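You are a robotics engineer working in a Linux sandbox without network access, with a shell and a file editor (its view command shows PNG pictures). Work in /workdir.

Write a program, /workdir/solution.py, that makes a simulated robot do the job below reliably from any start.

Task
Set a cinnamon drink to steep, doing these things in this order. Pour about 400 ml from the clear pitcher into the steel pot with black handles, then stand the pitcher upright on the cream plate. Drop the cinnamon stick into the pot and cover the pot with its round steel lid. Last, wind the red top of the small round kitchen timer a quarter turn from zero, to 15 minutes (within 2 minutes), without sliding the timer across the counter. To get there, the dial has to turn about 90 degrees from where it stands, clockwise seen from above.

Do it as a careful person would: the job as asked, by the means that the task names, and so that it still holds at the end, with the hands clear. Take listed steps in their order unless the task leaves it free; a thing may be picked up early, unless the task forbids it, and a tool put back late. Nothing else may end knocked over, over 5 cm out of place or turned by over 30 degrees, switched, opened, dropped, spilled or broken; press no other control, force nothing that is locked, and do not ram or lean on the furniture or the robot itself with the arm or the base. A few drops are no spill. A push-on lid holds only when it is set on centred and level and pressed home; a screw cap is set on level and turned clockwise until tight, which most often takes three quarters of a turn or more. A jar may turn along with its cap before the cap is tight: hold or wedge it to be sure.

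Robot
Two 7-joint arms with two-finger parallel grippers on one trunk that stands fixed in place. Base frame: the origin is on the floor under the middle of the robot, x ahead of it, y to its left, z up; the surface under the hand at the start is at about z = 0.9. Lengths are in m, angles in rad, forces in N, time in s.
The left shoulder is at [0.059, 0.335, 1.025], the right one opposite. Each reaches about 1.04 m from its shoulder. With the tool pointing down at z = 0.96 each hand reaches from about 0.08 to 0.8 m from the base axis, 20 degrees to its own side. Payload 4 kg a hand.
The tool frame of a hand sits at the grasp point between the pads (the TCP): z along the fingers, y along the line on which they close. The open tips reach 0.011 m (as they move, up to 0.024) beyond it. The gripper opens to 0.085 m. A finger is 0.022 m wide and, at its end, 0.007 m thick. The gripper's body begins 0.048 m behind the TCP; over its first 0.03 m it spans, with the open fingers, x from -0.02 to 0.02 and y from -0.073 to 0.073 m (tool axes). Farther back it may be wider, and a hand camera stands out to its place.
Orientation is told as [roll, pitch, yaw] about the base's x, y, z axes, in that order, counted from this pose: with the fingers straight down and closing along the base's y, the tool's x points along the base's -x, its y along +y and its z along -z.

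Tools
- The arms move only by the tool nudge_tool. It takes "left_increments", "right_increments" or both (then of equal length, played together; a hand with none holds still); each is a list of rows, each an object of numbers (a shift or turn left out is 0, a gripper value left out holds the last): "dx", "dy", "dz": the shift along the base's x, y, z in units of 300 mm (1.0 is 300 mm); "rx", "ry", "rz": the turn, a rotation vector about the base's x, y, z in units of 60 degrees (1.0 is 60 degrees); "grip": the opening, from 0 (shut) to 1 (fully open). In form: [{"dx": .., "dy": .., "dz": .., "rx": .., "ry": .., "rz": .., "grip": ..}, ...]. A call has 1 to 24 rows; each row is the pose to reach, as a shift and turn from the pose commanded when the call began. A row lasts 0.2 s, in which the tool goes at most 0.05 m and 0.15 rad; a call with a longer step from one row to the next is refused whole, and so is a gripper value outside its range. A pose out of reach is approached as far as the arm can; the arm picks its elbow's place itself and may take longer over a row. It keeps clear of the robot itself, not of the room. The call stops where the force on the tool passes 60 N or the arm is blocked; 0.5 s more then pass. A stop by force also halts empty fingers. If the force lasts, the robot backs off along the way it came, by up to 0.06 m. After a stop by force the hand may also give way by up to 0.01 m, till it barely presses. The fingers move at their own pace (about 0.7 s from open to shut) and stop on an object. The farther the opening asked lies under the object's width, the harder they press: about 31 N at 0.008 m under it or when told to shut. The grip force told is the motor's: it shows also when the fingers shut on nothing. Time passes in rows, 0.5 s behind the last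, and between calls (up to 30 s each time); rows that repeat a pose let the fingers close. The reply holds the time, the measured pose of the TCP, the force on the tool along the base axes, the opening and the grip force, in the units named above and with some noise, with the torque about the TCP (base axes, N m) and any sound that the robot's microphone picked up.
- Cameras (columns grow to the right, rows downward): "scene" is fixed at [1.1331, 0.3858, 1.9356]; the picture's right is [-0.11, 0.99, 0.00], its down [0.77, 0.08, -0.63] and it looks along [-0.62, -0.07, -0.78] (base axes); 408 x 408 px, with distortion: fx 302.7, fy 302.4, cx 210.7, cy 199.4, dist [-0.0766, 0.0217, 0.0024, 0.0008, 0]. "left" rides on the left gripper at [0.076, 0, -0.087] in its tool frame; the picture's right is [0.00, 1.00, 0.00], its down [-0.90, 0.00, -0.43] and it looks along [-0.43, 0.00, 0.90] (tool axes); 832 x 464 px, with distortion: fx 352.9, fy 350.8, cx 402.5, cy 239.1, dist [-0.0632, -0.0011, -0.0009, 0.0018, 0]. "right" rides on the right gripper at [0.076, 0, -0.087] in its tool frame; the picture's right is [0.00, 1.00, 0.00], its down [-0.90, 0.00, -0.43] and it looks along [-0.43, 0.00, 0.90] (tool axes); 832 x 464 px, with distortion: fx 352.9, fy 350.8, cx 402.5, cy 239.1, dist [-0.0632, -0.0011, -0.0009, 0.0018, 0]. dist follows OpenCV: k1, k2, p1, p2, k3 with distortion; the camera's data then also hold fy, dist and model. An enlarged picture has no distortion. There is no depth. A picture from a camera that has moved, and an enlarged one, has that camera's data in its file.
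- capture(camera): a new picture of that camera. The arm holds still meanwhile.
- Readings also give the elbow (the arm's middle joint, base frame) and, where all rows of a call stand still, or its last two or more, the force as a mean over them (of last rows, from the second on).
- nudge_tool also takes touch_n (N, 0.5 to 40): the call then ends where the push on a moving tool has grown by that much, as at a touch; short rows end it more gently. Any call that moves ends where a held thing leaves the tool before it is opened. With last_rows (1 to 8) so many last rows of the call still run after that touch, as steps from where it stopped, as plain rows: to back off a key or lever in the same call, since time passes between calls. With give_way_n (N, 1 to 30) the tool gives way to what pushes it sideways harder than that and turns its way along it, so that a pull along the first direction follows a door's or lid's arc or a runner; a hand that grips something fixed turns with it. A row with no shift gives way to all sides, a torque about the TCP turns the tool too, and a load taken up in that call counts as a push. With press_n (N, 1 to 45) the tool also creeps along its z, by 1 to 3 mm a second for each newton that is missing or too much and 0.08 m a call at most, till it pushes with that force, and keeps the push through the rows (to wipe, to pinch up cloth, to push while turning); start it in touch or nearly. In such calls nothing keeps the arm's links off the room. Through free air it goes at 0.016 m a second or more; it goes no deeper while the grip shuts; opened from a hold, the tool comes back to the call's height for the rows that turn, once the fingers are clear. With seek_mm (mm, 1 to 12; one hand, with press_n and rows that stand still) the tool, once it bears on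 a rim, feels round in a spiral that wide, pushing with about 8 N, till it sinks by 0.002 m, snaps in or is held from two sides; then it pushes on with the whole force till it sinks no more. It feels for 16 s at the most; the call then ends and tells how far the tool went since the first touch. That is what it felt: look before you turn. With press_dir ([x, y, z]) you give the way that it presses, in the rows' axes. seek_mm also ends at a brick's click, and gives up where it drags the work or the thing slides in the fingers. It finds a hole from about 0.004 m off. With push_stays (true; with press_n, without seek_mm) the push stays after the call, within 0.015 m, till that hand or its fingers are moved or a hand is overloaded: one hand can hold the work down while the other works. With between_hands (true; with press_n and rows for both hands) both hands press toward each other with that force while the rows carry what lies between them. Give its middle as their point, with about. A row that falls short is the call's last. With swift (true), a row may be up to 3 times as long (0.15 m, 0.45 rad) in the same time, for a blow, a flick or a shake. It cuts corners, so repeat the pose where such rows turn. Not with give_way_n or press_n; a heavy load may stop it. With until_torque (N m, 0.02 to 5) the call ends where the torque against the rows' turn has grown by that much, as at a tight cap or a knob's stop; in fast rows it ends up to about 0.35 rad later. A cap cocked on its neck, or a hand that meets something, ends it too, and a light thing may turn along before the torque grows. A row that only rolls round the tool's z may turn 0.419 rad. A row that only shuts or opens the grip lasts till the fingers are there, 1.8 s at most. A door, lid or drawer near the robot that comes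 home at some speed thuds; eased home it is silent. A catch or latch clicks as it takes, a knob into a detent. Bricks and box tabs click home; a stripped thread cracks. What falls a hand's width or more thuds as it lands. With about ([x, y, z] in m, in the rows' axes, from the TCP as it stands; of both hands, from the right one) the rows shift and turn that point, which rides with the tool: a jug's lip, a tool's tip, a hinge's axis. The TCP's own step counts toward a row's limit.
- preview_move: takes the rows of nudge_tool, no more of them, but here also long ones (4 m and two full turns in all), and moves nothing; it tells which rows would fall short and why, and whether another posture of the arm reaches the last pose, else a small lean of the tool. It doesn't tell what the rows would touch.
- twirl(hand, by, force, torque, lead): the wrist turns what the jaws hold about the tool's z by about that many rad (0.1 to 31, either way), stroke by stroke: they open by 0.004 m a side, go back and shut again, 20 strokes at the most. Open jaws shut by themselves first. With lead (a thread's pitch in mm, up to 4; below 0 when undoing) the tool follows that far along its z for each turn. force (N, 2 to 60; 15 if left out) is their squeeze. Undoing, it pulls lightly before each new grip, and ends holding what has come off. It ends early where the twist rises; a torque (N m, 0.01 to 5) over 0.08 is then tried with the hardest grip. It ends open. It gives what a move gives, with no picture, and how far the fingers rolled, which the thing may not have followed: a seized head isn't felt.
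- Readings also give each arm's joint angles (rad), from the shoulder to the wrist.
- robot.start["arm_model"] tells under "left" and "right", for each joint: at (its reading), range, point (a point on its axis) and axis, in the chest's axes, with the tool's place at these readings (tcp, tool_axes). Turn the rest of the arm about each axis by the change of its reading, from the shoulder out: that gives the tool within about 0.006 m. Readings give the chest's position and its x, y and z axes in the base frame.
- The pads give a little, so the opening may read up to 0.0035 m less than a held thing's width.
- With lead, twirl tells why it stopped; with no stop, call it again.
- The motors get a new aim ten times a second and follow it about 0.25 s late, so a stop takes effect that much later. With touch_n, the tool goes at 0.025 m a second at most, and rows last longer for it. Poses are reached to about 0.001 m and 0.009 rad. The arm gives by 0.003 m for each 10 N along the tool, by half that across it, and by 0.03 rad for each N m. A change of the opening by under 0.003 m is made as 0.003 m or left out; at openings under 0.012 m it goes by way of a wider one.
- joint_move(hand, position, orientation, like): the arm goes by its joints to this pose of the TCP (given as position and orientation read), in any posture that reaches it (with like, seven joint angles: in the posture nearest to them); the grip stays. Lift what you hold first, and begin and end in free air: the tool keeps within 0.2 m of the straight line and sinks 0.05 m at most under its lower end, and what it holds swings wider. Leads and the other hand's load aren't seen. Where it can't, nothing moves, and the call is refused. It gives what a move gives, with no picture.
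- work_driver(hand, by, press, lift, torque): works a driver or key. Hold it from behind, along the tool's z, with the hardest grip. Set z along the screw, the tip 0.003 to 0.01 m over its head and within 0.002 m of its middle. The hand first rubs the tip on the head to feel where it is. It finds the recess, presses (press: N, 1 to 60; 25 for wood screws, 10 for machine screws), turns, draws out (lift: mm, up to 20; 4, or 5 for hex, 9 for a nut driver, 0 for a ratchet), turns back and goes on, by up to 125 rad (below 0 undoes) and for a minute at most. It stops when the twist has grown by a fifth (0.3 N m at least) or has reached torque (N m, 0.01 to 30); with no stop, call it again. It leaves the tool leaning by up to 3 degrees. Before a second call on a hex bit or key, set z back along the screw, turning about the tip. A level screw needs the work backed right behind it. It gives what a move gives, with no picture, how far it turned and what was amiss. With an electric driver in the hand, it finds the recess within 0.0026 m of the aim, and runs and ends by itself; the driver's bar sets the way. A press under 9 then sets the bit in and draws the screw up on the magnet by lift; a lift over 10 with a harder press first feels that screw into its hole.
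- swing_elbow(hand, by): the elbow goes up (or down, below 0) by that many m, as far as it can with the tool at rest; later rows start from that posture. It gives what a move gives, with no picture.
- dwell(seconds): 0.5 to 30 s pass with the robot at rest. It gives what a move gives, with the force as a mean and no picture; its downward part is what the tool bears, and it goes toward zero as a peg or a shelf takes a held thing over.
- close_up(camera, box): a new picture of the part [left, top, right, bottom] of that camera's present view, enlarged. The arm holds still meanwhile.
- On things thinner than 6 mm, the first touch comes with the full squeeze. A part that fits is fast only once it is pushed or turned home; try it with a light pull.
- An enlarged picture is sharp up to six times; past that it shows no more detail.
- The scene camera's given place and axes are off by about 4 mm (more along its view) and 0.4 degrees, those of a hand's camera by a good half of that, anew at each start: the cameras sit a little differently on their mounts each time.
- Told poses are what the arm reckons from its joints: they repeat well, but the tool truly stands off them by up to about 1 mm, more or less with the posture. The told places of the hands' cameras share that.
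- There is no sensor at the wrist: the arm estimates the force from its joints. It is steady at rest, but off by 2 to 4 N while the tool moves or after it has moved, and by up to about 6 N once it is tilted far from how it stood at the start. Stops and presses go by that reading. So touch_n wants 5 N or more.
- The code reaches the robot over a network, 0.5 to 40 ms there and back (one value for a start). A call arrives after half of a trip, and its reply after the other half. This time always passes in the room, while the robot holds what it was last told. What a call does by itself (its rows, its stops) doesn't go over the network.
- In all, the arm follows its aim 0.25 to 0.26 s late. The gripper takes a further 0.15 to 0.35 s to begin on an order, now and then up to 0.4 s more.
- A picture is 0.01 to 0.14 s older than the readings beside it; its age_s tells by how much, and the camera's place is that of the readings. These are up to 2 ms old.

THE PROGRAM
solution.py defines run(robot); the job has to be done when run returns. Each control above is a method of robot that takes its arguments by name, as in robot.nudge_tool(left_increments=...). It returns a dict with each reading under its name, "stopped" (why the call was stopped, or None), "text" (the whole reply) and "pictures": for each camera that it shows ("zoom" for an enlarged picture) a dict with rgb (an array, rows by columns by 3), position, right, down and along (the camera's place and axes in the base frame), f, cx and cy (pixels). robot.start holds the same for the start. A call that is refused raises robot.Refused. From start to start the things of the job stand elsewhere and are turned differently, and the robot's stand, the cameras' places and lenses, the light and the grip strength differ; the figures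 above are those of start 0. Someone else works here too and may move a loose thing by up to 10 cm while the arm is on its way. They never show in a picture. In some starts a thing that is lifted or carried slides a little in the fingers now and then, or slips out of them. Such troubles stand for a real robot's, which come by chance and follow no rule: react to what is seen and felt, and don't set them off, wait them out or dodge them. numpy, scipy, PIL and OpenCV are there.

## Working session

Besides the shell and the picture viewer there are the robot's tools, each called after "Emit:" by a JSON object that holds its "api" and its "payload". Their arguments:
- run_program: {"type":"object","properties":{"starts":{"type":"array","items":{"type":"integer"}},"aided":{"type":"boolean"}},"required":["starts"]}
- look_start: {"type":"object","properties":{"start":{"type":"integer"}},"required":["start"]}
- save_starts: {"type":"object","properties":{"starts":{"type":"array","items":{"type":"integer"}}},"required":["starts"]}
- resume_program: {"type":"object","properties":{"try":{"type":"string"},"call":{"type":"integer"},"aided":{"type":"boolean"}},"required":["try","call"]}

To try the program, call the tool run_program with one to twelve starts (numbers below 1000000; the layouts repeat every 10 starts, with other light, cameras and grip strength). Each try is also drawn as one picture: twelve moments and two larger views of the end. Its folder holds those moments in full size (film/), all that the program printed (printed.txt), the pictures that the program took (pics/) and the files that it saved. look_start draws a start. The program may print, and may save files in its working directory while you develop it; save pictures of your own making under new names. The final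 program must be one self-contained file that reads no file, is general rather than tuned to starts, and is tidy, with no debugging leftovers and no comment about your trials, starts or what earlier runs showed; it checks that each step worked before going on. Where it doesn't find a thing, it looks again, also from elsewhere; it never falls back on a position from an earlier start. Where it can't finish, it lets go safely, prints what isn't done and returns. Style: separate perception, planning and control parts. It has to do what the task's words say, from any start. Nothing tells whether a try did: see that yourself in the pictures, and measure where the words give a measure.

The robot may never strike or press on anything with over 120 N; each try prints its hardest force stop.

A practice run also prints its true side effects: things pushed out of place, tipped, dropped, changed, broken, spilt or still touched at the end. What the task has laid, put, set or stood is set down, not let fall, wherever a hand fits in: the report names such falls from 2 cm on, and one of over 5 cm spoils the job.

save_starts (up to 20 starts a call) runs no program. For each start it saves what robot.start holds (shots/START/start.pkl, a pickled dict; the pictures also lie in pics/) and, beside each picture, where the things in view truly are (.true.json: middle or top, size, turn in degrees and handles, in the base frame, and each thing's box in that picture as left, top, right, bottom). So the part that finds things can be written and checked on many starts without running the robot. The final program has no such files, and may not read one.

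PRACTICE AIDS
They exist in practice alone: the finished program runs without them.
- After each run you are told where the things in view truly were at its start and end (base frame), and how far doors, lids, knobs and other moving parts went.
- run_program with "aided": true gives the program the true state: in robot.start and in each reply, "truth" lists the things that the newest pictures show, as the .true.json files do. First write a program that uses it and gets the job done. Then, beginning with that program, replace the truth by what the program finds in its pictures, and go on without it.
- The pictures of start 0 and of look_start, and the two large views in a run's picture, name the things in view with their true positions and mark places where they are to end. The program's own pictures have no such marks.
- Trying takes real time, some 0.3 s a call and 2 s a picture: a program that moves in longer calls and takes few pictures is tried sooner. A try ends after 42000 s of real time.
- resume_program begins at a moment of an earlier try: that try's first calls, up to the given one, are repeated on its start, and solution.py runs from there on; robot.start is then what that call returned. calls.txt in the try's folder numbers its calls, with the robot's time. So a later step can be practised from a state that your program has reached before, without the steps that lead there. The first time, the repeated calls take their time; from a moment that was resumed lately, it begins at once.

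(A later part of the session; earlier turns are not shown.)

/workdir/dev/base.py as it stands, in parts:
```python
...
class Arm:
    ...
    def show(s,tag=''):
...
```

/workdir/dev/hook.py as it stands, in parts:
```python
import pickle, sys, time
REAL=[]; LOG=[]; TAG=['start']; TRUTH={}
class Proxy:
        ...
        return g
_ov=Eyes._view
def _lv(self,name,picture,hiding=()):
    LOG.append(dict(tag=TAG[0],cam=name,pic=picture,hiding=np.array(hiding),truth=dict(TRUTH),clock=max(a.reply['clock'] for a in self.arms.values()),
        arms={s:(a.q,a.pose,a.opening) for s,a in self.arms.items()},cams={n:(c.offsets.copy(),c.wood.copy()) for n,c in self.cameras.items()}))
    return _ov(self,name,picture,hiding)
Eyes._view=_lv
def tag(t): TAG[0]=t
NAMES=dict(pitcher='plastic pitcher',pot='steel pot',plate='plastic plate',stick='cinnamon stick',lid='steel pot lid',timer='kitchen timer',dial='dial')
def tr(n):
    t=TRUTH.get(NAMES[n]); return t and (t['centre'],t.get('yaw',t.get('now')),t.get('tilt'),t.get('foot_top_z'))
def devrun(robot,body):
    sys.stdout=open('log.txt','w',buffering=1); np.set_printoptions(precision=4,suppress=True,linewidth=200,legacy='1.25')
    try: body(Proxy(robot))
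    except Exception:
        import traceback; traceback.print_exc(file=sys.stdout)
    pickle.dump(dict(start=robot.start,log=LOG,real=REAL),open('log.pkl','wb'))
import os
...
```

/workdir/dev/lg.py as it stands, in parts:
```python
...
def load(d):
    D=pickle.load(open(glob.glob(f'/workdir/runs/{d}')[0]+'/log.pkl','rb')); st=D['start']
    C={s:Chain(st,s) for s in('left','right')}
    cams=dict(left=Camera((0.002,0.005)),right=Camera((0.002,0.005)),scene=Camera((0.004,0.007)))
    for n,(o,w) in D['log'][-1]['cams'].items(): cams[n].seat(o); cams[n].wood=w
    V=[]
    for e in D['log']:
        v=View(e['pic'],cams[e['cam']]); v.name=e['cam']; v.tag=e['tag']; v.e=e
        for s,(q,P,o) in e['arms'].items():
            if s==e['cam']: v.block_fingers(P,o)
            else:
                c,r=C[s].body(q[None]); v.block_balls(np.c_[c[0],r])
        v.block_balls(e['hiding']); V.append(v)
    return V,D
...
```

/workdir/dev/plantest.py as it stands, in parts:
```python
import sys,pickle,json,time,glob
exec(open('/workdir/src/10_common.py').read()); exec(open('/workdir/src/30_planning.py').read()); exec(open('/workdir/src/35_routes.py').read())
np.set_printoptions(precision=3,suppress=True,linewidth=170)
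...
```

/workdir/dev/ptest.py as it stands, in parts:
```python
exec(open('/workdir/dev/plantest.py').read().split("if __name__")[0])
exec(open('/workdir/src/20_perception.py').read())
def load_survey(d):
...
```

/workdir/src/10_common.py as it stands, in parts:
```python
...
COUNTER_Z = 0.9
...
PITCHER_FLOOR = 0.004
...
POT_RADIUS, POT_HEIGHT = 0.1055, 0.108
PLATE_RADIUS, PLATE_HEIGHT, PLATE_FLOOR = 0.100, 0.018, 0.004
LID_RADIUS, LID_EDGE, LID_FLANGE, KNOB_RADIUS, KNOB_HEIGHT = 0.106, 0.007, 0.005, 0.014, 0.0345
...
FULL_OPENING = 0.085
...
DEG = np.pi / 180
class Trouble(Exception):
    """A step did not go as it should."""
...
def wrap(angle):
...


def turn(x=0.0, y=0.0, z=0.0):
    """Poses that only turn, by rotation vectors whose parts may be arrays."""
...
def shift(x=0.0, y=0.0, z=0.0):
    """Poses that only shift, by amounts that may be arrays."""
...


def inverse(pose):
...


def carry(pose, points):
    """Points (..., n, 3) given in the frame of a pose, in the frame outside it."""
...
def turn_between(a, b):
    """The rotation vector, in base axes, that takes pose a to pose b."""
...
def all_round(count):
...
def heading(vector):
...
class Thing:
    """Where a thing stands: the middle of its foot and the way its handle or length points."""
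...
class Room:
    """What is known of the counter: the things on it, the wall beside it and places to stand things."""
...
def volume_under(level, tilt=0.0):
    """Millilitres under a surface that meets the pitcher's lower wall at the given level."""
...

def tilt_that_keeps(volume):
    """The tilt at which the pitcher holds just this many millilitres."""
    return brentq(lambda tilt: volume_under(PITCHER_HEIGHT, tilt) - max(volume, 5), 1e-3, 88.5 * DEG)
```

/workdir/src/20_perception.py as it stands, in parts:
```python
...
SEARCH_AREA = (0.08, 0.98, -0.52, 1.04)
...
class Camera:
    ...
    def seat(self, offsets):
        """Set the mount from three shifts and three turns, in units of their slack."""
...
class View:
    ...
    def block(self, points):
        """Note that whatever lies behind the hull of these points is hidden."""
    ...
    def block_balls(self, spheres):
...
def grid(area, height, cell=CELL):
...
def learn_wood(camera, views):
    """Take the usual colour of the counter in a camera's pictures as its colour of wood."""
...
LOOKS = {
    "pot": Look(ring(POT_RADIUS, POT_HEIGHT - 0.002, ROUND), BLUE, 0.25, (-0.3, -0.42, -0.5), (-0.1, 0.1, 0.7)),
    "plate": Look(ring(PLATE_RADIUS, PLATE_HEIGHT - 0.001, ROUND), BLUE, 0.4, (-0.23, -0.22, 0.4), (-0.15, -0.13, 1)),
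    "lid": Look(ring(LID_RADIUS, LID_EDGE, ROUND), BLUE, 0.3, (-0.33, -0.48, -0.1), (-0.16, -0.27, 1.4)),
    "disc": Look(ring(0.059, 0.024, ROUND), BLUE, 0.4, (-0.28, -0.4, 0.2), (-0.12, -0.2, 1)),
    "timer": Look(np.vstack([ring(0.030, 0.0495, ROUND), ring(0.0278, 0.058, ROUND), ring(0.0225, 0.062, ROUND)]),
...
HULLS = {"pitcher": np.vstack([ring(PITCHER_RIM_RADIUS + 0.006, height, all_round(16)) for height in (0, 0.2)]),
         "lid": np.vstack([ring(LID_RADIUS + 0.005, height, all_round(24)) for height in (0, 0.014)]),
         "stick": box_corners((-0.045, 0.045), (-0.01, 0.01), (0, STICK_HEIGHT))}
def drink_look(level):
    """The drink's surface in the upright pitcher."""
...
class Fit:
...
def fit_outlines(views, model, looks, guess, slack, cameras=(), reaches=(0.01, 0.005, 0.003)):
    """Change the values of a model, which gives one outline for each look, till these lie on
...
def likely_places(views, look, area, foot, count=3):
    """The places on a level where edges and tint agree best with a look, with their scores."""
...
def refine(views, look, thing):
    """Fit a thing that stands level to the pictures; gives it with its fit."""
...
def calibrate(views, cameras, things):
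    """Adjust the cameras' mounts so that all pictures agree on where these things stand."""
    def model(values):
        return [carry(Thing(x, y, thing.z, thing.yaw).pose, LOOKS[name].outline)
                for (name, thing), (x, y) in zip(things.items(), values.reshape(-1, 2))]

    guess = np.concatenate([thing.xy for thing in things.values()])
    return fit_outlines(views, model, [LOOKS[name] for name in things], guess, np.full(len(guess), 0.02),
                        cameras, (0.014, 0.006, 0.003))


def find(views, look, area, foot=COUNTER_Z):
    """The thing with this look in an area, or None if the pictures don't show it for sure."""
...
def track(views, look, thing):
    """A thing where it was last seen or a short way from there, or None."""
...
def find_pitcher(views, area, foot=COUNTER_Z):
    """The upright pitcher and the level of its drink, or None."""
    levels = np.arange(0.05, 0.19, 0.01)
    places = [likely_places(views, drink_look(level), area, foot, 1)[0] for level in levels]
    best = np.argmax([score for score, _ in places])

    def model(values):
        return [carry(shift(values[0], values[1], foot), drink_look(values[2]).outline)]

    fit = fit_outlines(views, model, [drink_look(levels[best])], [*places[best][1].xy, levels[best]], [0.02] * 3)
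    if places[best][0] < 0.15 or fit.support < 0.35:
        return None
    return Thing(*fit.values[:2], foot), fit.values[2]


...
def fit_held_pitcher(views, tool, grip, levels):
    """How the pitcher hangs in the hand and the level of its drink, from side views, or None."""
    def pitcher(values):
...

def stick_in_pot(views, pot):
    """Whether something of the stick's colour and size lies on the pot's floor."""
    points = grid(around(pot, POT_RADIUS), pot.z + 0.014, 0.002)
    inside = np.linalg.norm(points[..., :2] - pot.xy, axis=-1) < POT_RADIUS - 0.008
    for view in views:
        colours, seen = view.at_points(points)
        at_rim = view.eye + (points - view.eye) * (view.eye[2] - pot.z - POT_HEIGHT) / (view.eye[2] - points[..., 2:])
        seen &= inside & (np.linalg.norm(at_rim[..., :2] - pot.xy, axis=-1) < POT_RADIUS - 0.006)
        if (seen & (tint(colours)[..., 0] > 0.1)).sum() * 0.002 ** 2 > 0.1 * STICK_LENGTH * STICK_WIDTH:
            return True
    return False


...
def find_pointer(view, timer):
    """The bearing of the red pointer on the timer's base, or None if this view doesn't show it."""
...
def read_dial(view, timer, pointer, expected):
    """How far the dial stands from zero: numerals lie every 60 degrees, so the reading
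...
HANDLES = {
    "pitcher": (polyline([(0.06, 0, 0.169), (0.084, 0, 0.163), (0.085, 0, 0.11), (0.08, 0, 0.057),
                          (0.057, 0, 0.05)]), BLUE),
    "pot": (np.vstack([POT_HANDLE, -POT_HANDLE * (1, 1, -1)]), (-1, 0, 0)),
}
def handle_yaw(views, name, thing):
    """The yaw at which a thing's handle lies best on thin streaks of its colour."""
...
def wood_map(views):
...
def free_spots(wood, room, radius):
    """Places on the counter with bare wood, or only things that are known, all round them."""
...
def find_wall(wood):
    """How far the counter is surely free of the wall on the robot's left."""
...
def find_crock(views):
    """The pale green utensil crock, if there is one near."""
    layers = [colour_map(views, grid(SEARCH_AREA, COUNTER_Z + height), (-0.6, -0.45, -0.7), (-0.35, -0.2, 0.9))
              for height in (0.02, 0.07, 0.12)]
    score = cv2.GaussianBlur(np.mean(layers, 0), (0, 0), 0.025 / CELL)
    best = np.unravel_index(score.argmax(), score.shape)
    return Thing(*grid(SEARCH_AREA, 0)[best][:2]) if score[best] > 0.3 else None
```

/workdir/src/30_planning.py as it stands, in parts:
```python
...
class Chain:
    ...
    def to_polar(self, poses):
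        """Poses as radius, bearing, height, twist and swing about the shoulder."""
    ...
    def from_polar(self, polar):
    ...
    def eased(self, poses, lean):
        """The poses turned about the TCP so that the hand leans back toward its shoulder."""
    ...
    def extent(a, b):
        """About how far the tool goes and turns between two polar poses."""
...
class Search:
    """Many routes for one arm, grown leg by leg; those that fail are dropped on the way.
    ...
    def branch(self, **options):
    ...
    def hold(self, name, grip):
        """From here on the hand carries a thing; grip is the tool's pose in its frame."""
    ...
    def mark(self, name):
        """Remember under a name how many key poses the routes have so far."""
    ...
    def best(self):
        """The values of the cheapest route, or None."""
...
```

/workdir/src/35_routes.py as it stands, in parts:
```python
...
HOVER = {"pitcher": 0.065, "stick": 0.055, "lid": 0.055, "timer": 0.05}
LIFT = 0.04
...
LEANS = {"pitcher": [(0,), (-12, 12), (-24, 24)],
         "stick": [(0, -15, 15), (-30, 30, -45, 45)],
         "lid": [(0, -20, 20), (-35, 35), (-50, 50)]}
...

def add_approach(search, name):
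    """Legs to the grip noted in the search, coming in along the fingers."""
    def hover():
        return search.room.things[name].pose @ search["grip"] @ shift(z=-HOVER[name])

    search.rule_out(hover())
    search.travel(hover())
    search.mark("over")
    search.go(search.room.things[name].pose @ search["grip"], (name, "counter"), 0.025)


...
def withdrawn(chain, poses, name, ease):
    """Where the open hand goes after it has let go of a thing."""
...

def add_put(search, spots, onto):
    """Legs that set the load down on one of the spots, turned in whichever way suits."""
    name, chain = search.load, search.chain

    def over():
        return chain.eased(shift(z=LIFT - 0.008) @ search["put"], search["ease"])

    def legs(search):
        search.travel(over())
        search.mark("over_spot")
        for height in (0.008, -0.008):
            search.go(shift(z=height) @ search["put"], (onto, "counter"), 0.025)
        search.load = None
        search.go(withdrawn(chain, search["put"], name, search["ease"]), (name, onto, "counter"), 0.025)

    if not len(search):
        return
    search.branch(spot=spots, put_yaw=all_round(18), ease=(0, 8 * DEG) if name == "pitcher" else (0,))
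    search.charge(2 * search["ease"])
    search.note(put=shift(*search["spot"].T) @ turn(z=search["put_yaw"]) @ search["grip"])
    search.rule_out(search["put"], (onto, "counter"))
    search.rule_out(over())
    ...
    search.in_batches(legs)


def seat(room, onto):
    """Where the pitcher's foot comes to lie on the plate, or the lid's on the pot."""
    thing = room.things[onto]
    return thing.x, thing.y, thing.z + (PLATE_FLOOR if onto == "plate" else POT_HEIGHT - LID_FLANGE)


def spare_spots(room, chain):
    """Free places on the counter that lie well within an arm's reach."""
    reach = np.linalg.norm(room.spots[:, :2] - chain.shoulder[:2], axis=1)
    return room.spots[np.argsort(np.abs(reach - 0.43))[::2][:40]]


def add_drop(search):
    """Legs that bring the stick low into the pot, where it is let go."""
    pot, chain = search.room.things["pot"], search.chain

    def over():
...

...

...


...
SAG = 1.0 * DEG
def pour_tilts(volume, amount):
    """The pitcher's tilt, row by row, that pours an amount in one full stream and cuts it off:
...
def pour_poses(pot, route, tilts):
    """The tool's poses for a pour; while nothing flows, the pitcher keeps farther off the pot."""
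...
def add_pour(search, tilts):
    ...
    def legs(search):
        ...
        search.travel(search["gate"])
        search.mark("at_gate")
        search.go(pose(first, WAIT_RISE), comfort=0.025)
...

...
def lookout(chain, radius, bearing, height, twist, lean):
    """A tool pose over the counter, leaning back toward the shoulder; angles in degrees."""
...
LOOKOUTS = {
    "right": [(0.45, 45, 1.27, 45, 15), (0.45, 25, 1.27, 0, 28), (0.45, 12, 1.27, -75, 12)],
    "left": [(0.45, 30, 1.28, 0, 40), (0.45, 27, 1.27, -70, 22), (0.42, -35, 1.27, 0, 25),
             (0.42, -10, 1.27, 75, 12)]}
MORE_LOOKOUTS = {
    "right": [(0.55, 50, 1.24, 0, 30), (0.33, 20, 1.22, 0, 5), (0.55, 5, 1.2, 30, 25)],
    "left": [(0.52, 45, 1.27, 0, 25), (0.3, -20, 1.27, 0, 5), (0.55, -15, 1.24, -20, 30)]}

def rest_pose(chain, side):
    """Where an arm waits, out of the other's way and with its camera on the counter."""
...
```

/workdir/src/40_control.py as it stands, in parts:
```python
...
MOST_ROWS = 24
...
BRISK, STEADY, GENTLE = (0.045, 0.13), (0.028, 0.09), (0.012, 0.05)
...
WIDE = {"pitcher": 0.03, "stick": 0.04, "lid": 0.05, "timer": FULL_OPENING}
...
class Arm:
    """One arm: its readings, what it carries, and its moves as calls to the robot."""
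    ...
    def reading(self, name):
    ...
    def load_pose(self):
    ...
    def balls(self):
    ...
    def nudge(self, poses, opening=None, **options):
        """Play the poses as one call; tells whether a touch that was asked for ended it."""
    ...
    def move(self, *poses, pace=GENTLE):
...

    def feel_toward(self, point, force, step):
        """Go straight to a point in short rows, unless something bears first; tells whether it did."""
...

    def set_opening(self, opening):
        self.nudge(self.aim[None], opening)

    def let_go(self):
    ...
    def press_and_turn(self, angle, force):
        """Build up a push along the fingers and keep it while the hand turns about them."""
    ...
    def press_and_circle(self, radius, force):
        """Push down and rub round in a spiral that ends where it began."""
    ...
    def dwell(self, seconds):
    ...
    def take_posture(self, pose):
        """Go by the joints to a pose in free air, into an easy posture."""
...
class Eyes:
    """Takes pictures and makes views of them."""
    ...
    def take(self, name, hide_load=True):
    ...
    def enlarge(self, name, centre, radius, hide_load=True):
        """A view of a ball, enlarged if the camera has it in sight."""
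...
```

```bash
cd /workdir && python3 - <<'E'
p='src/35_routes.py'; s=open(p).read()
s=s.replace('search.mark("over_spot")','search.mark("there")').replace('search.mark("at_gate")','search.mark("there")')
s=s.replace('''def add_put(search, spots, onto):
    """Legs that set the load down on one of the spots, turned in whichever way suits."""
    name, chain = search.load, search.chain
''','''def seat(room, onto):
    """Where the pitcher's foot comes to lie on the plate, or the lid's on the pot."""
    thing = room.things[onto]
    return thing.x, thing.y, thing.z + (PLATE_FLOOR if onto == "plate" else POT_HEIGHT - LID_FLANGE)


def spare_spots(room):
    """Free places on the counter that both arms reach with ease."""
    return room.spots[np.argsort(np.linalg.norm(room.spots[:, :2] - (0.42, 0.2), axis=1))[:80:2]]


def add_put(search, onto=None):
    """Legs that set the load down on a thing, or else on a spare spot, turned in whichever way suits."""
    name, chain = search.load, search.chain
    spots = [seat(search.room, onto)] if onto else spare_spots(search.room)
''')
i=s.rindex("def seat(room, onto):"); j=s.index("def add_drop(search):")
s=s[:i]+s[j:]
s=s.replace('''def add_approach(search, name):''','''def add_back_off(search):
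    """A short leg away from whatever the hand has met: upward, or back along the fingers."""
    here = search.chain.from_polar(search["keys"][0, 0])
    up = shift(z=0.06) @ here
    search.branch(goal_pose=[up] if search.load else [here @ shift(z=-0.07), search.chain.eased(up, 12 * DEG)])
    search.go(search["goal_pose"], (*search.room.things, "counter"))


def add_approach(search, name):''')
s=s.replace('''def rest_pose(chain, side):''','''def aside_pose(chain, pose):
    """Where a loaded hand waits while the cameras look for something."""
    polar = chain.to_polar(pose)
    polar[0], polar[2] = 0.36, max(polar[2], 1.12)
    return chain.from_polar(polar)


def rest_pose(chain, side):''')
open(p,'w').write(s)

p='src/20_perception.py'; s=open(p).read()
s+='''
# --- The whole counter ----------------------------------------------------------------

def read_room(views, cameras):
    """Learn the cameras from these views, and give the room that they show with the drink's level."""
    for camera in cameras:
        learn_wood(camera, [view for view in views if view.camera is camera])
    rough = {name: likely_places(views, LOOKS[name], SEARCH_AREA, COUNTER_Z, 1)[0]
             for name in ("plate", "lid", "disc", "timer", "stick")}
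    calibrate(views, cameras, {name: thing for name, (score, thing) in rough.items() if score > 0.3})
    things = {name: find(views, look, SEARCH_AREA) for name, look in LOOKS.items()}
    things = {name: thing for name, thing in things.items() if thing}
    calibrate(views, cameras, things)
    things = {name: refine(views, LOOKS[name], thing)[0] for name, thing in things.items()}
    things["pitcher"], level = find_pitcher(views, SEARCH_AREA)
    things["crock"] = find_crock(views)
    room = Room({name: thing for name, thing in things.items() if thing})
    for name in ("pitcher", "pot", "plate", "stick", "lid", "timer"):
        if name not in room.things:
            raise Trouble(f"the {name} is nowhere to be seen")
    for name in HANDLES:
        things[name].yaw = handle_yaw(views, name, things[name])
    wood = wood_map(views)
    room.wall_y, room.spots = find_wall(wood), free_spots(wood, room, 0.085)
    return room, level


'''
s=s.replace('''    """The upright pitcher and the level of its drink, or None."""''','''    """The upright pitcher and the level of its drink; both are None if the pictures don't show it."""''')
s=s.replace('''    if places[best][0] < 0.15 or fit.support < 0.35:
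        return None
''','''    if places[best][0] < 0.15 or fit.support < 0.35:
        return None, None
''')
s=s.replace('''    guess = np.concatenate([thing.xy for thing in things.values()])
    return fit_outlines(views, model, [LOOKS[name] for name in things], guess, np.full(len(guess), 0.02),
                        cameras, (0.014, 0.006, 0.003))
''','''    if things:
        guess = np.concatenate([thing.xy for thing in things.values()])
        fit_outlines(views, model, [LOOKS[name] for name in things], guess, np.full(len(guess), 0.02),
                     cameras, (0.014, 0.006, 0.003))
''')
s=s.replace('''def stick_in_pot(views, pot):''','''def lid_misfit(views, lid):
    """How far a lid lies beside the place given, how far above it, and how much it tilts."""
    def model(values):
        return [carry(shift(*values[:3]) @ lid.pose @ turn(*values[3:]), LOOKS["lid"].outline)]

    fit = fit_outlines(views, model, [LOOKS["lid"]], np.zeros(5), [0.02, 0.02, 0.01, 0.1, 0.1])
    return np.hypot(*fit.values[:2]), fit.values[2], np.hypot(*fit.values[3:])


def stick_in_pot(views, pot):''')
s=s.replace("return Thing(*grid(SEARCH_AREA, 0)[best][:2]) if score[best] > 0.3 else None\n\n\n\n","return Thing(*grid(SEARCH_AREA, 0)[best][:2]) if score[best] > 0.3 else None\n\n\n")
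open(p,'w').write(s)

p='src/40_control.py'; s=open(p).read()
i=s.index("    def feel_toward("); j=s.index("    def set_opening(")
s=s[:i]+'''    def feel(self, *poses, force, step):
        """Go through poses in short rows, unless something bears first; tells whether it did."""
        keys = self.chain.to_polar(np.array([self.aim, *poses]))
        way, angle = self.chain.extent(keys[:-1], keys[1:])
        marks = np.r_[0, np.cumsum(np.maximum(way, 0.1 * angle) + 1e-6)]
        rows = np.linspace(0, marks[-1], min(MOST_ROWS, int(marks[-1] / step) + 1) + 1)[1:]
        polar = np.transpose([np.interp(rows, marks, values) for values in keys.T])
        return self.nudge(self.chain.from_polar(polar), touch_n=force)

'''+s[j:]
open(p,'w').write(s)
E
cat > src/50_job.py <<'E'
# ======================================================================================
# The job
# ======================================================================================

TRIES = 4
MOVED = 0.01
AMOUNT, LEAST_AMOUNT = 400, 362
QUARTER_TURN, DIAL_TOLERANCE = 91.5 * DEG, 7 * DEG


class Worker:
    """Both arms and the cameras, with what they know of the room: finds things and moves them about."""

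    def __init__(self, robot):
        self.arms = {side: Arm(robot, side) for side in ("left", "right")}
        self.left, self.right = self.arms.values()
        self.eyes = Eyes(robot, self.arms)
        self.room = Room(wall_y=0.84)
        self.level = None
        self.lost = set()

    def other(self, arm):
        return self.right if arm is self.left else self.left

    # --- Getting about ---

    def plan(self, arm, *adders):
        """The best route with the legs of these planning functions, or None."""
        search = Search(arm.chain, arm.q, arm.aim, self.room, self.other(arm).balls())
        if arm.load:
            search.hold(arm.load, arm.grip)
        for add in adders:
            add(search)
        return search.best()

    def go(self, arm, add, pace=None):
        """Plan a route and follow it to its end; tells whether there was one."""
        route = self.plan(arm, add)
        if route:
            arm.run(route["keys"][1:], pace)
        return bool(route)

    def travel(self, arm, pose):
        return self.go(arm, lambda search: search.travel(pose))

    def rest(self, arm):
        """Bring an empty hand to its place of rest, by way of a lookout if need be."""
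        pose = rest_pose(arm.chain, arm.side)
        for place in (*LOOKOUTS[arm.side], None):
            if self.travel(arm, pose) or place is None:
                return
            self.travel(arm, lookout(arm.chain, *place))

    def recover(self):
        """After a trouble: note what has left the hands, and get them into free air."""
        for arm in self.arms.values():
            if arm.load and not arm.holds(arm.load):
                self.room.things[arm.load] = landing(self.room, arm.load, arm.load_pose)
                self.lost.add(arm.load)
                arm.load = None
            if not arm.load and arm.reading("grip_force") > 5:
                arm.set_opening(arm.opening + 0.025)
            if arm.aim[2, 3] < 1.18:
                self.go(arm, add_back_off, GENTLE)

    # --- Looking ---

    def look_around(self, lookouts):
        """Views of the whole counter; a loaded hand only makes way for the other cameras."""
        views = []
        for arm in self.arms.values():
            if arm.load:
                self.travel(arm, aside_pose(arm.chain, arm.aim))
            else:
                self.rest(arm)
        for arm in (self.right, self.left):
            if not arm.load:
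                for place in lookouts[arm.side]:
                    if self.travel(arm, lookout(arm.chain, *place)):
                        views.append(self.eyes.take(arm.side))
                self.rest(arm)
            views.append(self.eyes.take(arm.side))
        return views + [self.eyes.take("scene")]

    def side_views(self, arm, centre, radius, hide_load=True):
        return [self.eyes.enlarge(name, centre, radius, hide_load) for name in (self.other(arm).side, "scene")]

    def confirm(self, arm, name):
        """Look at a thing and note where it is now; tells whether a route made for it still holds."""
        old = self.room.things[name]
        look = drink_look(self.level) if name == "pitcher" else LOOKS[name]
        views = [self.eyes.take(arm.side)]
        new = None if arm.load or name == "pitcher" else track(views, look, old)
        if new is None:
            views += self.side_views(arm, np.array([old.x, old.y, old.z + 0.06]), 0.23)
            new = track(views, look, old)
        holds = new is not None and np.linalg.norm(new.xy - old.xy) < MOVED
        for lookouts in (LOOKOUTS, MORE_LOOKOUTS):
            if new is None:
                views = self.look_around(lookouts)
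                new = track(views, look, old) or find(views, look, SEARCH_AREA)
        if new is None:
            raise Trouble(f"the {name} is nowhere to be seen")
        if name == "stick":
            new.yaw = old.yaw + wrap(2 * (new.yaw - old.yaw)) / 2
            holds = holds and abs(new.yaw - old.yaw) < 12 * DEG
        elif name in HANDLES and (name in self.lost or not holds):
            new.yaw = handle_yaw(views, name, new)
        if not (holds and arm.load):
            self.room.things[name] = new
        self.lost.discard(name)
        return holds

    # --- Handling ---

    def close_on(self, arm, name, route):
        """Follow a route to a thing and close the hand on it; tells whether it was still there."""
        arm.run(route["keys"][1:route["over"]], opening=WIDE[name])
        if not self.confirm(arm, name):
            return False
        if abs(arm.opening - WIDE[name]) > 0.005:
            arm.set_opening(WIDE[name])
        goal = self.room.things[name].pose @ route["grip"]
        arm.feel(goal @ shift(z=-0.65 * HOVER[name]), goal, force=10, step=0.005)
        if np.linalg.norm(arm.aim[:3, 3] - goal[:3, 3]) > 0.008:
            raise Trouble(f"the hand met something on its way to the {name}")
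        arm.set_opening(0)
        if not arm.holds(name):
            raise Trouble(f"the hand did not get hold of the {name}")
        return True

    def take_up(self, arm, name, onward):
        """Lift a thing by a grip with which the legs of `onward` can follow; tells whether there is one."""
        if name in self.lost:
            self.confirm(arm, name)
        for _ in range(TRIES):
            routes = (self.plan(arm, partial(add_pick, name=name, leans=leans), onward) for leans in LEANS[name])
            route = next(filter(None, routes), None)
            if route is None:
                return False
            if self.close_on(arm, name, route):
                arm.load, arm.grip = name, inverse(self.room.things[name].pose) @ arm.aim
                arm.move(shift(z=LIFT) @ arm.aim)
                return True
        raise Trouble(f"the {name} does not stay where it is")

    def fetch(self, name, onward):
        """Get a thing into the left hand; what is out of its reach, the right hand first lays nearer."""
        for arm in self.arms.values():
            if arm.load:
                self.set_aside(arm)
        self.rest(self.right)
        if self.take_up(self.left, name, onward):
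            return
        self.rest(self.left)
        if not self.take_up(self.right, name, add_put):
            raise Trouble(f"there is no way to take the {name}")
        self.set_aside(self.right)

    def bring(self, name, add, target):
        """Carry a thing along the legs of `add` to just before its target; gives the route."""
        for _ in range(2 * TRIES):
            route = self.left.load == name and self.plan(self.left, add)
            if not route:
                self.fetch(name, add)
                continue
            self.left.run(route["keys"][1:route["there"]])
            if self.confirm(self.left, target):
                return route
        raise Trouble(f"there is no way to bring the {name} to the {target}")

    def set_down(self, arm, route, rub=False):
        """Lower the load from over its spot till it bears, let go and draw back."""
        name, put = arm.load, route["put"]
        if not arm.feel(shift(z=0.008) @ put, shift(z=-0.014) @ put, force=7, step=0.002):
            raise Trouble(f"nothing bore the {name}")
        if rub:
            arm.press_and_circle(0.004, 6)
        self.room.things[name] = Thing(*route["spot"], route["put_yaw"])
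        arm.let_go()
        arm.move(withdrawn(arm.chain, put, name, route["ease"]), pace=STEADY)

    def set_aside(self, arm):
        route = self.plan(arm, add_put)
        if route is None:
            raise Trouble(f"there is no place to set the {arm.load} down")
        arm.run(route["keys"][1:route["there"]])
        self.set_down(arm, route)


class Job(Worker):
    """The steps. Each goes on from wherever a trouble has left it, and ends with a check."""

    def __init__(self, robot):
        super().__init__(robot)
        self.full_volume = None
        self.lag = 0.0
        self.wound = 0.0

    def survey(self):
        views, self.eyes.first = self.eyes.first, []
        if views:
            for arm in (self.right, self.left):
                arm.move(shift(z=max(1.22 - arm.aim[2, 3], 0)) @ arm.aim, pace=BRISK)
            self.right.take_posture(lookout(self.right.chain, 0.42, 10, 1.28, 0, 25))
            self.left.take_posture(rest_pose(self.left.chain, "left"))
        else:
            views = self.look_around(MORE_LOOKOUTS)
        self.room, self.level = read_room(views + self.look_around(LOOKOUTS), list(self.eyes.cameras.values()))
        self.full_volume = volume_under(self.level)

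    # --- The drink ---

    def pour(self):
        for _ in range(TRIES):
            volume = volume_under(self.level)
            if self.full_volume - volume > LEAST_AMOUNT:
                return
            self.pour_down_to(volume, max(self.full_volume - AMOUNT, 0))
        raise Trouble("too little has come out of the pitcher")

    def pour_down_to(self, volume, rest):
        """One pour that is to leave so many millilitres, and a look at what it did leave."""
        arm = self.left
        tilts = pour_tilts(volume, volume - rest) - SAG + self.lag
        route = self.bring("pitcher", partial(add_pour, tilts=tilts), "pot")
        poses = pour_poses(self.room.things["pot"], route, tilts)
        arm.move(poses[-1], pace=STEADY)
        if not self.confirm(arm, "pot"):
            return
        self.level = level_of(rest)
        try:
            arm.nudge(poses)
        except Trouble:
            if not arm.holds("pitcher"):
                raise
            arm.move(poses[-1], pace=STEADY)
        arm.move(route["gate"], pace=STEADY)
        route = self.plan(arm, partial(add_put, onto="plate")) or self.plan(arm, add_put)
        if route:
            arm.run(route["keys"][1:route["there"]])
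            self.gauge(arm, np.linspace(self.level - 0.012, level_of(volume), 4))
            self.lag += tilt_that_keeps(rest) - tilt_that_keeps(volume_under(self.level))

    def gauge(self, arm, levels):
        """See from the side how the pitcher hangs in the hand, and the level of its drink."""
        for _ in range(3):
            views = self.side_views(arm, (arm.load_pose @ shift(z=0.08))[:3, 3], 0.15, hide_load=False)
            found = fit_held_pitcher(views, arm.pose, arm.grip, levels)
            if found:
                arm.grip, self.level = found
                return
            arm.dwell(1)

    def stand_pitcher(self):
        if self.left.load or not self.stands_on("pitcher", "plate", 0.035):
            self.set_down(self.left, self.bring("pitcher", partial(add_put, onto="plate"), "plate"))
            if not self.stands_on("pitcher", "plate", 0.035):
                raise Trouble("the pitcher does not stand on the plate")

    def stands_on(self, name, onto, slack):
        """Whether a thing that was last near another is seen there, within some slack."""
        def off():
            return np.linalg.norm(self.room.things[name].xy - self.room.things[onto].xy)

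        if off() < 0.1:
            self.confirm(self.left, name)
        return off() < slack

    # --- The stick and the lid ---

    def drop_stick(self):
        arm = self.left
        if arm.load or not self.stick_is_in():
            route = self.bring("stick", add_drop, "pot")
            over = arm.aim
            if arm.feel(route["drop"], force=10, step=0.005):
                raise Trouble("the stick met something on its way into the pot")
            self.room.things["stick"] = landing(self.room, "stick", arm.load_pose)
            self.lost.add("stick")
            arm.let_go()
            arm.move(over, pace=STEADY)
            if not self.stick_is_in():
                raise Trouble("the stick is not to be seen in the pot")
        del self.room.things["stick"]

    def stick_is_in(self):
        """Whether a stick that left the hand over the pot is seen in it."""
        if np.linalg.norm(self.room.things["stick"].xy - self.room.things["pot"].xy) > POT_RADIUS + 0.03:
            return False
        self.confirm(self.left, "pot")
        pot = self.room.things["pot"]
        if stick_in_pot([self.eyes.take("left")], pot):
            return True
        self.rest(self.left)
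        return stick_in_pot([self.eyes.take("left"), self.eyes.enlarge("scene", pot.pose[:3, 3], 0.15)], pot)

    def cover_pot(self):
        self.room.wall_y = max(self.room.wall_y, self.room.things["pot"].y + LID_RADIUS + 0.015)
        if self.left.load or not self.lid_is_home():
            self.set_down(self.left, self.bring("lid", partial(add_put, onto="pot"), "pot"), rub=True)
            if not self.lid_is_home():
                raise Trouble("the lid does not sit on the pot")

    def lid_is_home(self):
        return self.stands_on("lid", "pot", 0.006)

    # --- The timer ---

    def wind_timer(self):
        for _ in range(TRIES):
            if abs(QUARTER_TURN - self.wound) < DIAL_TOLERANCE:
                return
            self.turn_dial(QUARTER_TURN - self.wound)
        raise Trouble("the dial does not stand at 15 minutes")

    def turn_dial(self, angle):
        """Turn the dial clockwise, pressing the timer on the counter so that its base stays put."""
        wind = partial(add_wind, angle=angle)
        arm = self.right
        if not self.plan(arm, wind):
            self.rest(self.left)
            arm = self.right if self.plan(arm, wind) else self.left
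            self.rest(self.other(arm))
        _, before = self.see_scale(arm)
        route = self.plan(arm, wind)
        if route is None:
            raise Trouble("there is no way to the timer")
        if not self.close_on(arm, "timer", route):
            return
        gripped = arm.pose
        try:
            arm.press_and_turn(angle, 21)
        finally:
            self.wound -= turn_between(gripped, arm.pose)[2]
        arm.set_opening(WIDE["timer"])
        arm.move(shift(z=HOVER["timer"]) @ arm.aim, pace=STEADY)
        view, pointer = self.see_scale(arm)
        timer = self.room.things["timer"]
        if None not in (before, pointer) and np.linalg.norm(timer.xy - gripped[:2, 3]) < 2 * MOVED:
            self.wound += wrap(pointer - before)
        if pointer is not None:
            self.wound = read_dial(view, timer, pointer, self.wound) or self.wound

    def see_scale(self, arm):
        """Look at the timer from one side after another till its pointer shows; gives that view
        and the pointer's bearing, or None for both."""
        bearings = all_round(12)
        while len(bearings):
            costs = np.abs(wrap(bearings - self.room.things["timer"].yaw))
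            route = self.plan(arm, partial(add_dial_look, bearings=bearings, costs=costs))
            if route is None:
                break
            arm.run(route["keys"][1:], opening=FULL_OPENING)
            if not self.confirm(arm, "timer"):
                bearings = bearings[1:] if len(bearings) < 12 else all_round(11)
                continue
            timer = self.room.things["timer"]
            view = self.eyes.enlarge(arm.side, (timer.pose @ shift(z=0.035))[:3, 3], 0.045)
            pointer = find_pointer(view, timer)
            if pointer is not None:
                timer.yaw = pointer
                return view, pointer
            bearings = bearings[np.abs(wrap(bearings - route["bearing"])) > 50 * DEG]
        return None, None

    # --- The whole ---

    def clear_hands(self):
        for arm in self.arms.values():
            if arm.load:
                self.set_aside(arm)
            self.rest(arm)


def see_through(robot, job, step):
    """Try a step till it is done; tells whether it is."""
    for attempt in range(TRIES):
        try:
            if attempt:
                job.recover()
            step()
            return True
        except (Trouble, robot.Refused) as trouble:
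            print(f"Trouble: {trouble}")
    return False


def run(robot):
    job = Job(robot)
    steps = [("find the things", job.survey), ("pour the drink", job.pour),
             ("stand the pitcher on the plate", job.stand_pitcher), ("drop the stick in", job.drop_stick),
             ("cover the pot", job.cover_pot), ("wind the timer", job.wind_timer)]
    while steps and see_through(robot, job, steps[0][1]):
        print(f"Done: {steps.pop(0)[0]}")
    if steps:
        see_through(robot, job, job.recover)
    see_through(robot, job, job.clear_hands)
    for words, _ in steps:
        print(f"Not done: {words}")
E
python3 - <<'E'
p='/workdir/src/10_common.py'; s=open(p).read()
s=s.replace('''def tilt_that_keeps(volume):''','''def level_of(volume):
    """The level at which so many millilitres stand in the upright pitcher."""
    return brentq(lambda level: volume_under(level) - max(volume, 5), PITCHER_FLOOR + 1e-4, 0.3)


def tilt_that_keeps(volume):''')
open(p,'w').write(s)
p='/workdir/src/35_routes.py'; s=open(p).read()
s=s.replace('''def spare_spots(room):''','''def landing(room, name, pose):
    """Where a thing is to be expected after it has left the hand at a pose."""
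    thing = Thing(*pose[:2, 3], yaw=heading(pose[:, 0]))
    if name == "lid" and np.linalg.norm(thing.xy - room.things["pot"].xy) < POT_RADIUS:
        thing.z = seat(room, "pot")[2]
    return thing


def spare_spots(room):''')
open(p,'w').write(s)
p='/workdir/dev/hook.py'; s=open(p).read()
i=s.index("_ov=Eyes._view"); j=s.index("def tag(t)")
s=s[:i]+'''_ov=Eyes._view
def _lv(self,name,picture,hide_load=True):
    LOG.append(dict(tag=TAG[0],cam=name,pic=picture,hiding=[],hulls=[carry(a.load_pose,HULLS[a.load]) for a in self.arms.values() if a.load and hide_load],
        loads={s:(a.load,a.grip) for s,a in self.arms.items()},room=JOB and copy.deepcopy(JOB[0].room.things),level=JOB and JOB[0].level,
        truth=dict(TRUTH),clock=max(a.reply['clock'] for a in self.arms.values()),
        arms={s:(a.q,a.pose,a.opening) for s,a in self.arms.items()},cams={n:(c.offsets.copy(),c.wood.copy()) for n,c in self.cameras.items()}))
    return _ov(self,name,picture,hide_load)
Eyes._view=_lv
'''+s[j:]
s=s.replace("import pickle, sys, time\n","import pickle, sys, time, copy\nJOB=[]\n")
s=s.replace("pickle.dump(dict(start=robot.start,log=LOG,real=REAL)","for e in LOG: e['room']=e['room'] and {n:(t.x,t.y,t.z,t.yaw) for n,t in e['room'].items()}\n    pickle.dump(dict(start=robot.start,log=LOG,real=REAL)")
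s+='''
_ji=Job.__init__
def _jn(self,robot): _ji(self,robot); JOB.append(self)
Job.__init__=_jn
def now(): return max(a.reply['clock'] for a in JOB[0].arms.values())
def fmt(t): return t and '(%.4f %.4f %.3f y%.0f)'%(t.x,t.y,t.z,t.yaw/DEG)
def trace(cls,name,show=None):
    f=getattr(cls,name)
    def g(self,*a,**k):
        lab=name+' '+' '.join(x if isinstance(x,str) else x.side for x in a if isinstance(x,(str,Arm)))
        old=TAG[0]; TAG[0]=lab; t0=now()
        try: r=f(self,*a,**k)
        finally: TAG[0]=old
        print('%6.1f-%6.1f %s'%(t0,now(),lab),show(self,r,*a,**k) if show else ''); return r
    setattr(cls,name,g)
trace(Worker,'confirm',lambda J,r,arm,n:f"{r} {fmt(J.room.things[n])} views{len(LOG)} true {tr(n)}")
trace(Worker,'close_on',lambda J,r,arm,n,ro:f"{r} op {arm.opening} gf {arm.reading('grip_force')} lean {ro.get('lean',0)/DEG:.0f} ar {ro['around']/DEG:.0f} cost {ro['cost']:.2f}")
trace(Worker,'bring',lambda J,r,*a:f"cost {r['cost']:.2f} zmax {r['keys'][:,2].max():.2f} "+' '.join(f'{k} {r[k]}' for k in('way','aside','entry','ease') if k in r))
trace(Worker,'look_around'); trace(Worker,'recover'); trace(Worker,'set_aside'); trace(Worker,'set_down')
trace(Arm,'feel',lambda A,r,*a,**k:f"touched {r} z-end {A.pose[2,3]-a[-1][2,3]:.4f} F {A.reading('contact_force')} op {A.opening}")
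trace(Arm,'press_and_turn',lambda A,r,*a:f"{A.pose[:3,3]} F {A.reading('contact_force')} T {A.reading('ft_torque')} op {A.opening}")
trace(Arm,'press_and_circle',lambda A,r,*a:f"{A.pose[:3,3]} lid {A.load_pose[:3,3]} F {A.reading('contact_force')} op {A.opening}")
trace(Job,'survey',lambda J,r:f"level {J.level:.4f} wall {J.room.wall_y:.3f} spots {len(J.room.spots)} "+' '.join(n+fmt(t) for n,t in J.room.things.items()))
trace(Job,'gauge',lambda J,r,arm,lv:f"level {J.level:.4f} poured {J.full_volume-volume_under(J.level):.0f} foot {arm.load_pose[:3,3]} up {arm.load_pose[:3,2]} true {tr('pitcher')}")
trace(Job,'stick_is_in',lambda J,r:f"{r} true {tr('stick')}")
trace(Job,'see_scale',lambda J,r,arm:f"{r[1] and r[1]/DEG} true {tr('timer')} {tr('dial')}")
trace(Job,'turn_dial',lambda J,r,a:f"asked {a/DEG:.1f} wound {J.wound/DEG:.1f} true {tr('dial')}")
_run=run
'''
open(p,'w').write(s)
p='/workdir/dev/lg.py'; s=open(p).read()
s=s.replace("v.block_balls(e['hiding']); V.append(v)","v.block_balls(e['hiding']); [v.block(h) for h in e.get('hulls',[])]; V.append(v)")
open(p,'w').write(s)
E
cat > dev/x_dry.py <<'E'
def dry_pour(self):
    arm=self.left; tilts=pour_tilts(875,400)-SAG
    if not arm.load: self.fetch('pitcher',partial(add_pour,tilts=tilts))
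    route=self.plan(arm,partial(add_put,onto='plate')) or self.plan(arm,add_put)
    arm.run(route['keys'][1:route['there']]); self.gauge(arm,np.linspace(0.06,self.level,4))
Job.pour=dry_pour
_lh=Job.lid_is_home
def lh(self):
    r=_lh(self)
    if self.room.things['lid'].z>0.95:
        tag('lidcheck'); lid=Thing(*seat(self.room,'pot')); V=[self.eyes.take('left')]+self.side_views(self.left,lid.pose[:3,3],0.14)
        print('   misfit hand',np.array(lid_misfit(V[:1],lid))*(1e3,1e3,57),'all',np.array(lid_misfit(V,lid))*(1e3,1e3,57),tr('lid'),tr('pot'))
    return r
Job.lid_is_home=lh
def run(robot): devrun(robot,_run)
E
./mk.sh x_dry
```

```text
(no output)
```

Emit:
{"api": "run_program", "payload": {"starts": [0,5,9], "aided": true}}

```text
start 0: the program crashed; ended at 204 s after 117 calls; force stops 0; side effects: cinnamon broken; picture: runs/017_start0/film.png
truly, at the start (base frame, m): plastic pitcher middle [0.318, 0.234, 1.0], turned 180.0 degrees; steel pot middle [0.565, 0.729, 0.954], turned 164.0 degrees; plastic plate middle [0.603, 0.283, 0.909], turned -4.0 degrees; cinnamon stick middle [0.541, 0.087, 0.905], turned -7.0 degrees; steel pot lid middle [0.551, -0.123, 0.919], turned -175.0 degrees; dial middle [0.28, -0.058, 0.948], turned to 0.0 degrees (shut 0.0, open 355.0); kitchen timer middle [0.28, -0.058, 0.917], turned 164.0 degrees
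truly, at the end (base frame, m): plastic pitcher middle [0.618, 0.27, 1.005], turned 146.0 degrees; steel pot middle [0.566, 0.728, 0.954], turned 165.0 degrees; plastic plate middle [0.603, 0.283, 0.909], turned -4.0 degrees; steel pot lid middle [0.566, 0.729, 1.023], turned -95.0 degrees; dial middle [0.282, -0.057, 0.948], turned to 86.4 degrees (shut 0.0, open 355.0); kitchen timer middle [0.282, -0.057, 0.917], turned 160.0 degrees
truly, parts that move: dial turns from 0 (shut) to 355 (open) degrees: 0 at the start, 0 to 88.1 on the way, 86.4 at the end
Traceback (most recent call last):
  File "solution.py", line 1929, in run
    def run(robot): devrun(robot,_run)
                    ~~~~~~^^^^^^^^^^^^
  File "solution.py", line 1879, in devrun
    for e in LOG: e['room']=e['room'] and {n:(t.x,t.y,t.z,t.yaw) for n,t in e['room'].items()}
                                                                            ^^^^^^^^^^^^^^^
AttributeError: 'list' object has no attribute 'items'

start 5: the program crashed; ended at 359 s after 211 calls; force stops 0; side effects: none; picture: runs/017_start5/film.png
truly, at the start (base frame, m): plastic pitcher middle [0.485, 0.336, 1.0], turned -91.0 degrees; steel pot middle [0.606, 0.673, 0.954], turned -115.0 degrees; plastic plate middle [0.746, 0.26, 0.909], turned 0.0 degrees; cinnamon stick middle [0.321, 0.125, 0.905], turned -64.0 degrees; steel pot lid middle [0.654, -0.199, 0.919], turned -167.0 degrees; dial middle [0.421, -0.109, 0.948], turned to 0.0 degrees (shut 0.0, open 355.0); kitchen timer middle [0.421, -0.109, 0.917], turned -99.0 degrees
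truly, at the end (base frame, m): plastic pitcher middle [0.754, 0.247, 1.005], turned 126.0 degrees; steel pot middle [0.606, 0.673, 0.954], turned -115.0 degrees; plastic plate middle [0.746, 0.26, 0.909], turned 0.0 degrees; cinnamon stick middle [0.321, 0.125, 0.905], turned -64.0 degrees; steel pot lid middle [0.654, -0.199, 0.919], turned -167.0 degrees; dial middle [0.421, -0.109, 0.948], turned to 0.0 degrees (shut 0.0, open 355.0); kitchen timer middle [0.421, -0.109, 0.917], turned -99.0 degrees
truly, parts that move: dial turns from 0 (shut) to 355 (open) degrees: 0 at the start, 0 to 0 on the way, 0 at the end
Traceback (most recent call last):
  File "solution.py", line 1929, in run
    def run(robot): devrun(robot,_run)
                    ~~~~~~^^^^^^^^^^^^
  File "solution.py", line 1879, in devrun
    for e in LOG: e['room']=e['room'] and {n:(t.x,t.y,t.z,t.yaw) for n,t in e['room'].items()}
                                                                            ^^^^^^^^^^^^^^^
AttributeError: 'list' object has no attribute 'items'

start 9: the program crashed; ended at 858 s after 358 calls; force stops 0; side effects: none; picture: runs/017_start9/film.png
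truly, at the start (base frame, m): plastic pitcher middle [0.413, 0.39, 1.0], turned -86.0 degrees; steel pot middle [0.525, 0.843, 0.954], turned 11.0 degrees; plastic plate middle [0.607, 0.311, 0.909], turned 94.0 degrees; cinnamon stick middle [0.395, 0.155, 0.905], turned 97.0 degrees; steel pot lid middle [0.672, 0.05, 0.919], turned 65.0 degrees; dial middle [0.35, 0.016, 0.948], turned to 0.0 degrees (shut 0.0, open 355.0); kitchen timer middle [0.35, 0.016, 0.917], turned 27.0 degrees
truly, at the end (base frame, m): plastic pitcher middle [0.618, 0.296, 1.005], turned 131.0 degrees; steel pot middle [0.524, 0.842, 0.954], turned 11.0 degrees; plastic plate middle [0.607, 0.311, 0.909], turned 94.0 degrees; steel pot lid middle [0.525, 0.842, 1.023], turned 143.0 degrees; dial middle [0.351, 0.017, 0.948], turned to 87.5 degrees (shut 0.0, open 355.0); kitchen timer middle [0.351, 0.017, 0.917], turned 25.0 degrees
truly, parts that move: dial turns from 0 (shut) to 355 (open) degrees: 0 at the start, 0 to 89.3 on the way, 87.5 at the end; front right burner knob turns from 0 (shut) to 160 (open) degrees: -0 at the start, -0 to -0 on the way, -0 at the end
Traceback (most recent call last):
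  File "solution.py", line 1929, in run
    def run(robot): devrun(robot,_run)
                    ~~~~~~^^^^^^^^^^^^
  File "solution.py", line 1879, in devrun
    for e in LOG: e['room']=e['room'] and {n:(t.x,t.y,t.z,t.yaw) for n,t in e['room'].items()}
                                                                            ^^^^^^^^^^^^^^^
AttributeError: 'list' object has no attribute 'items'
```

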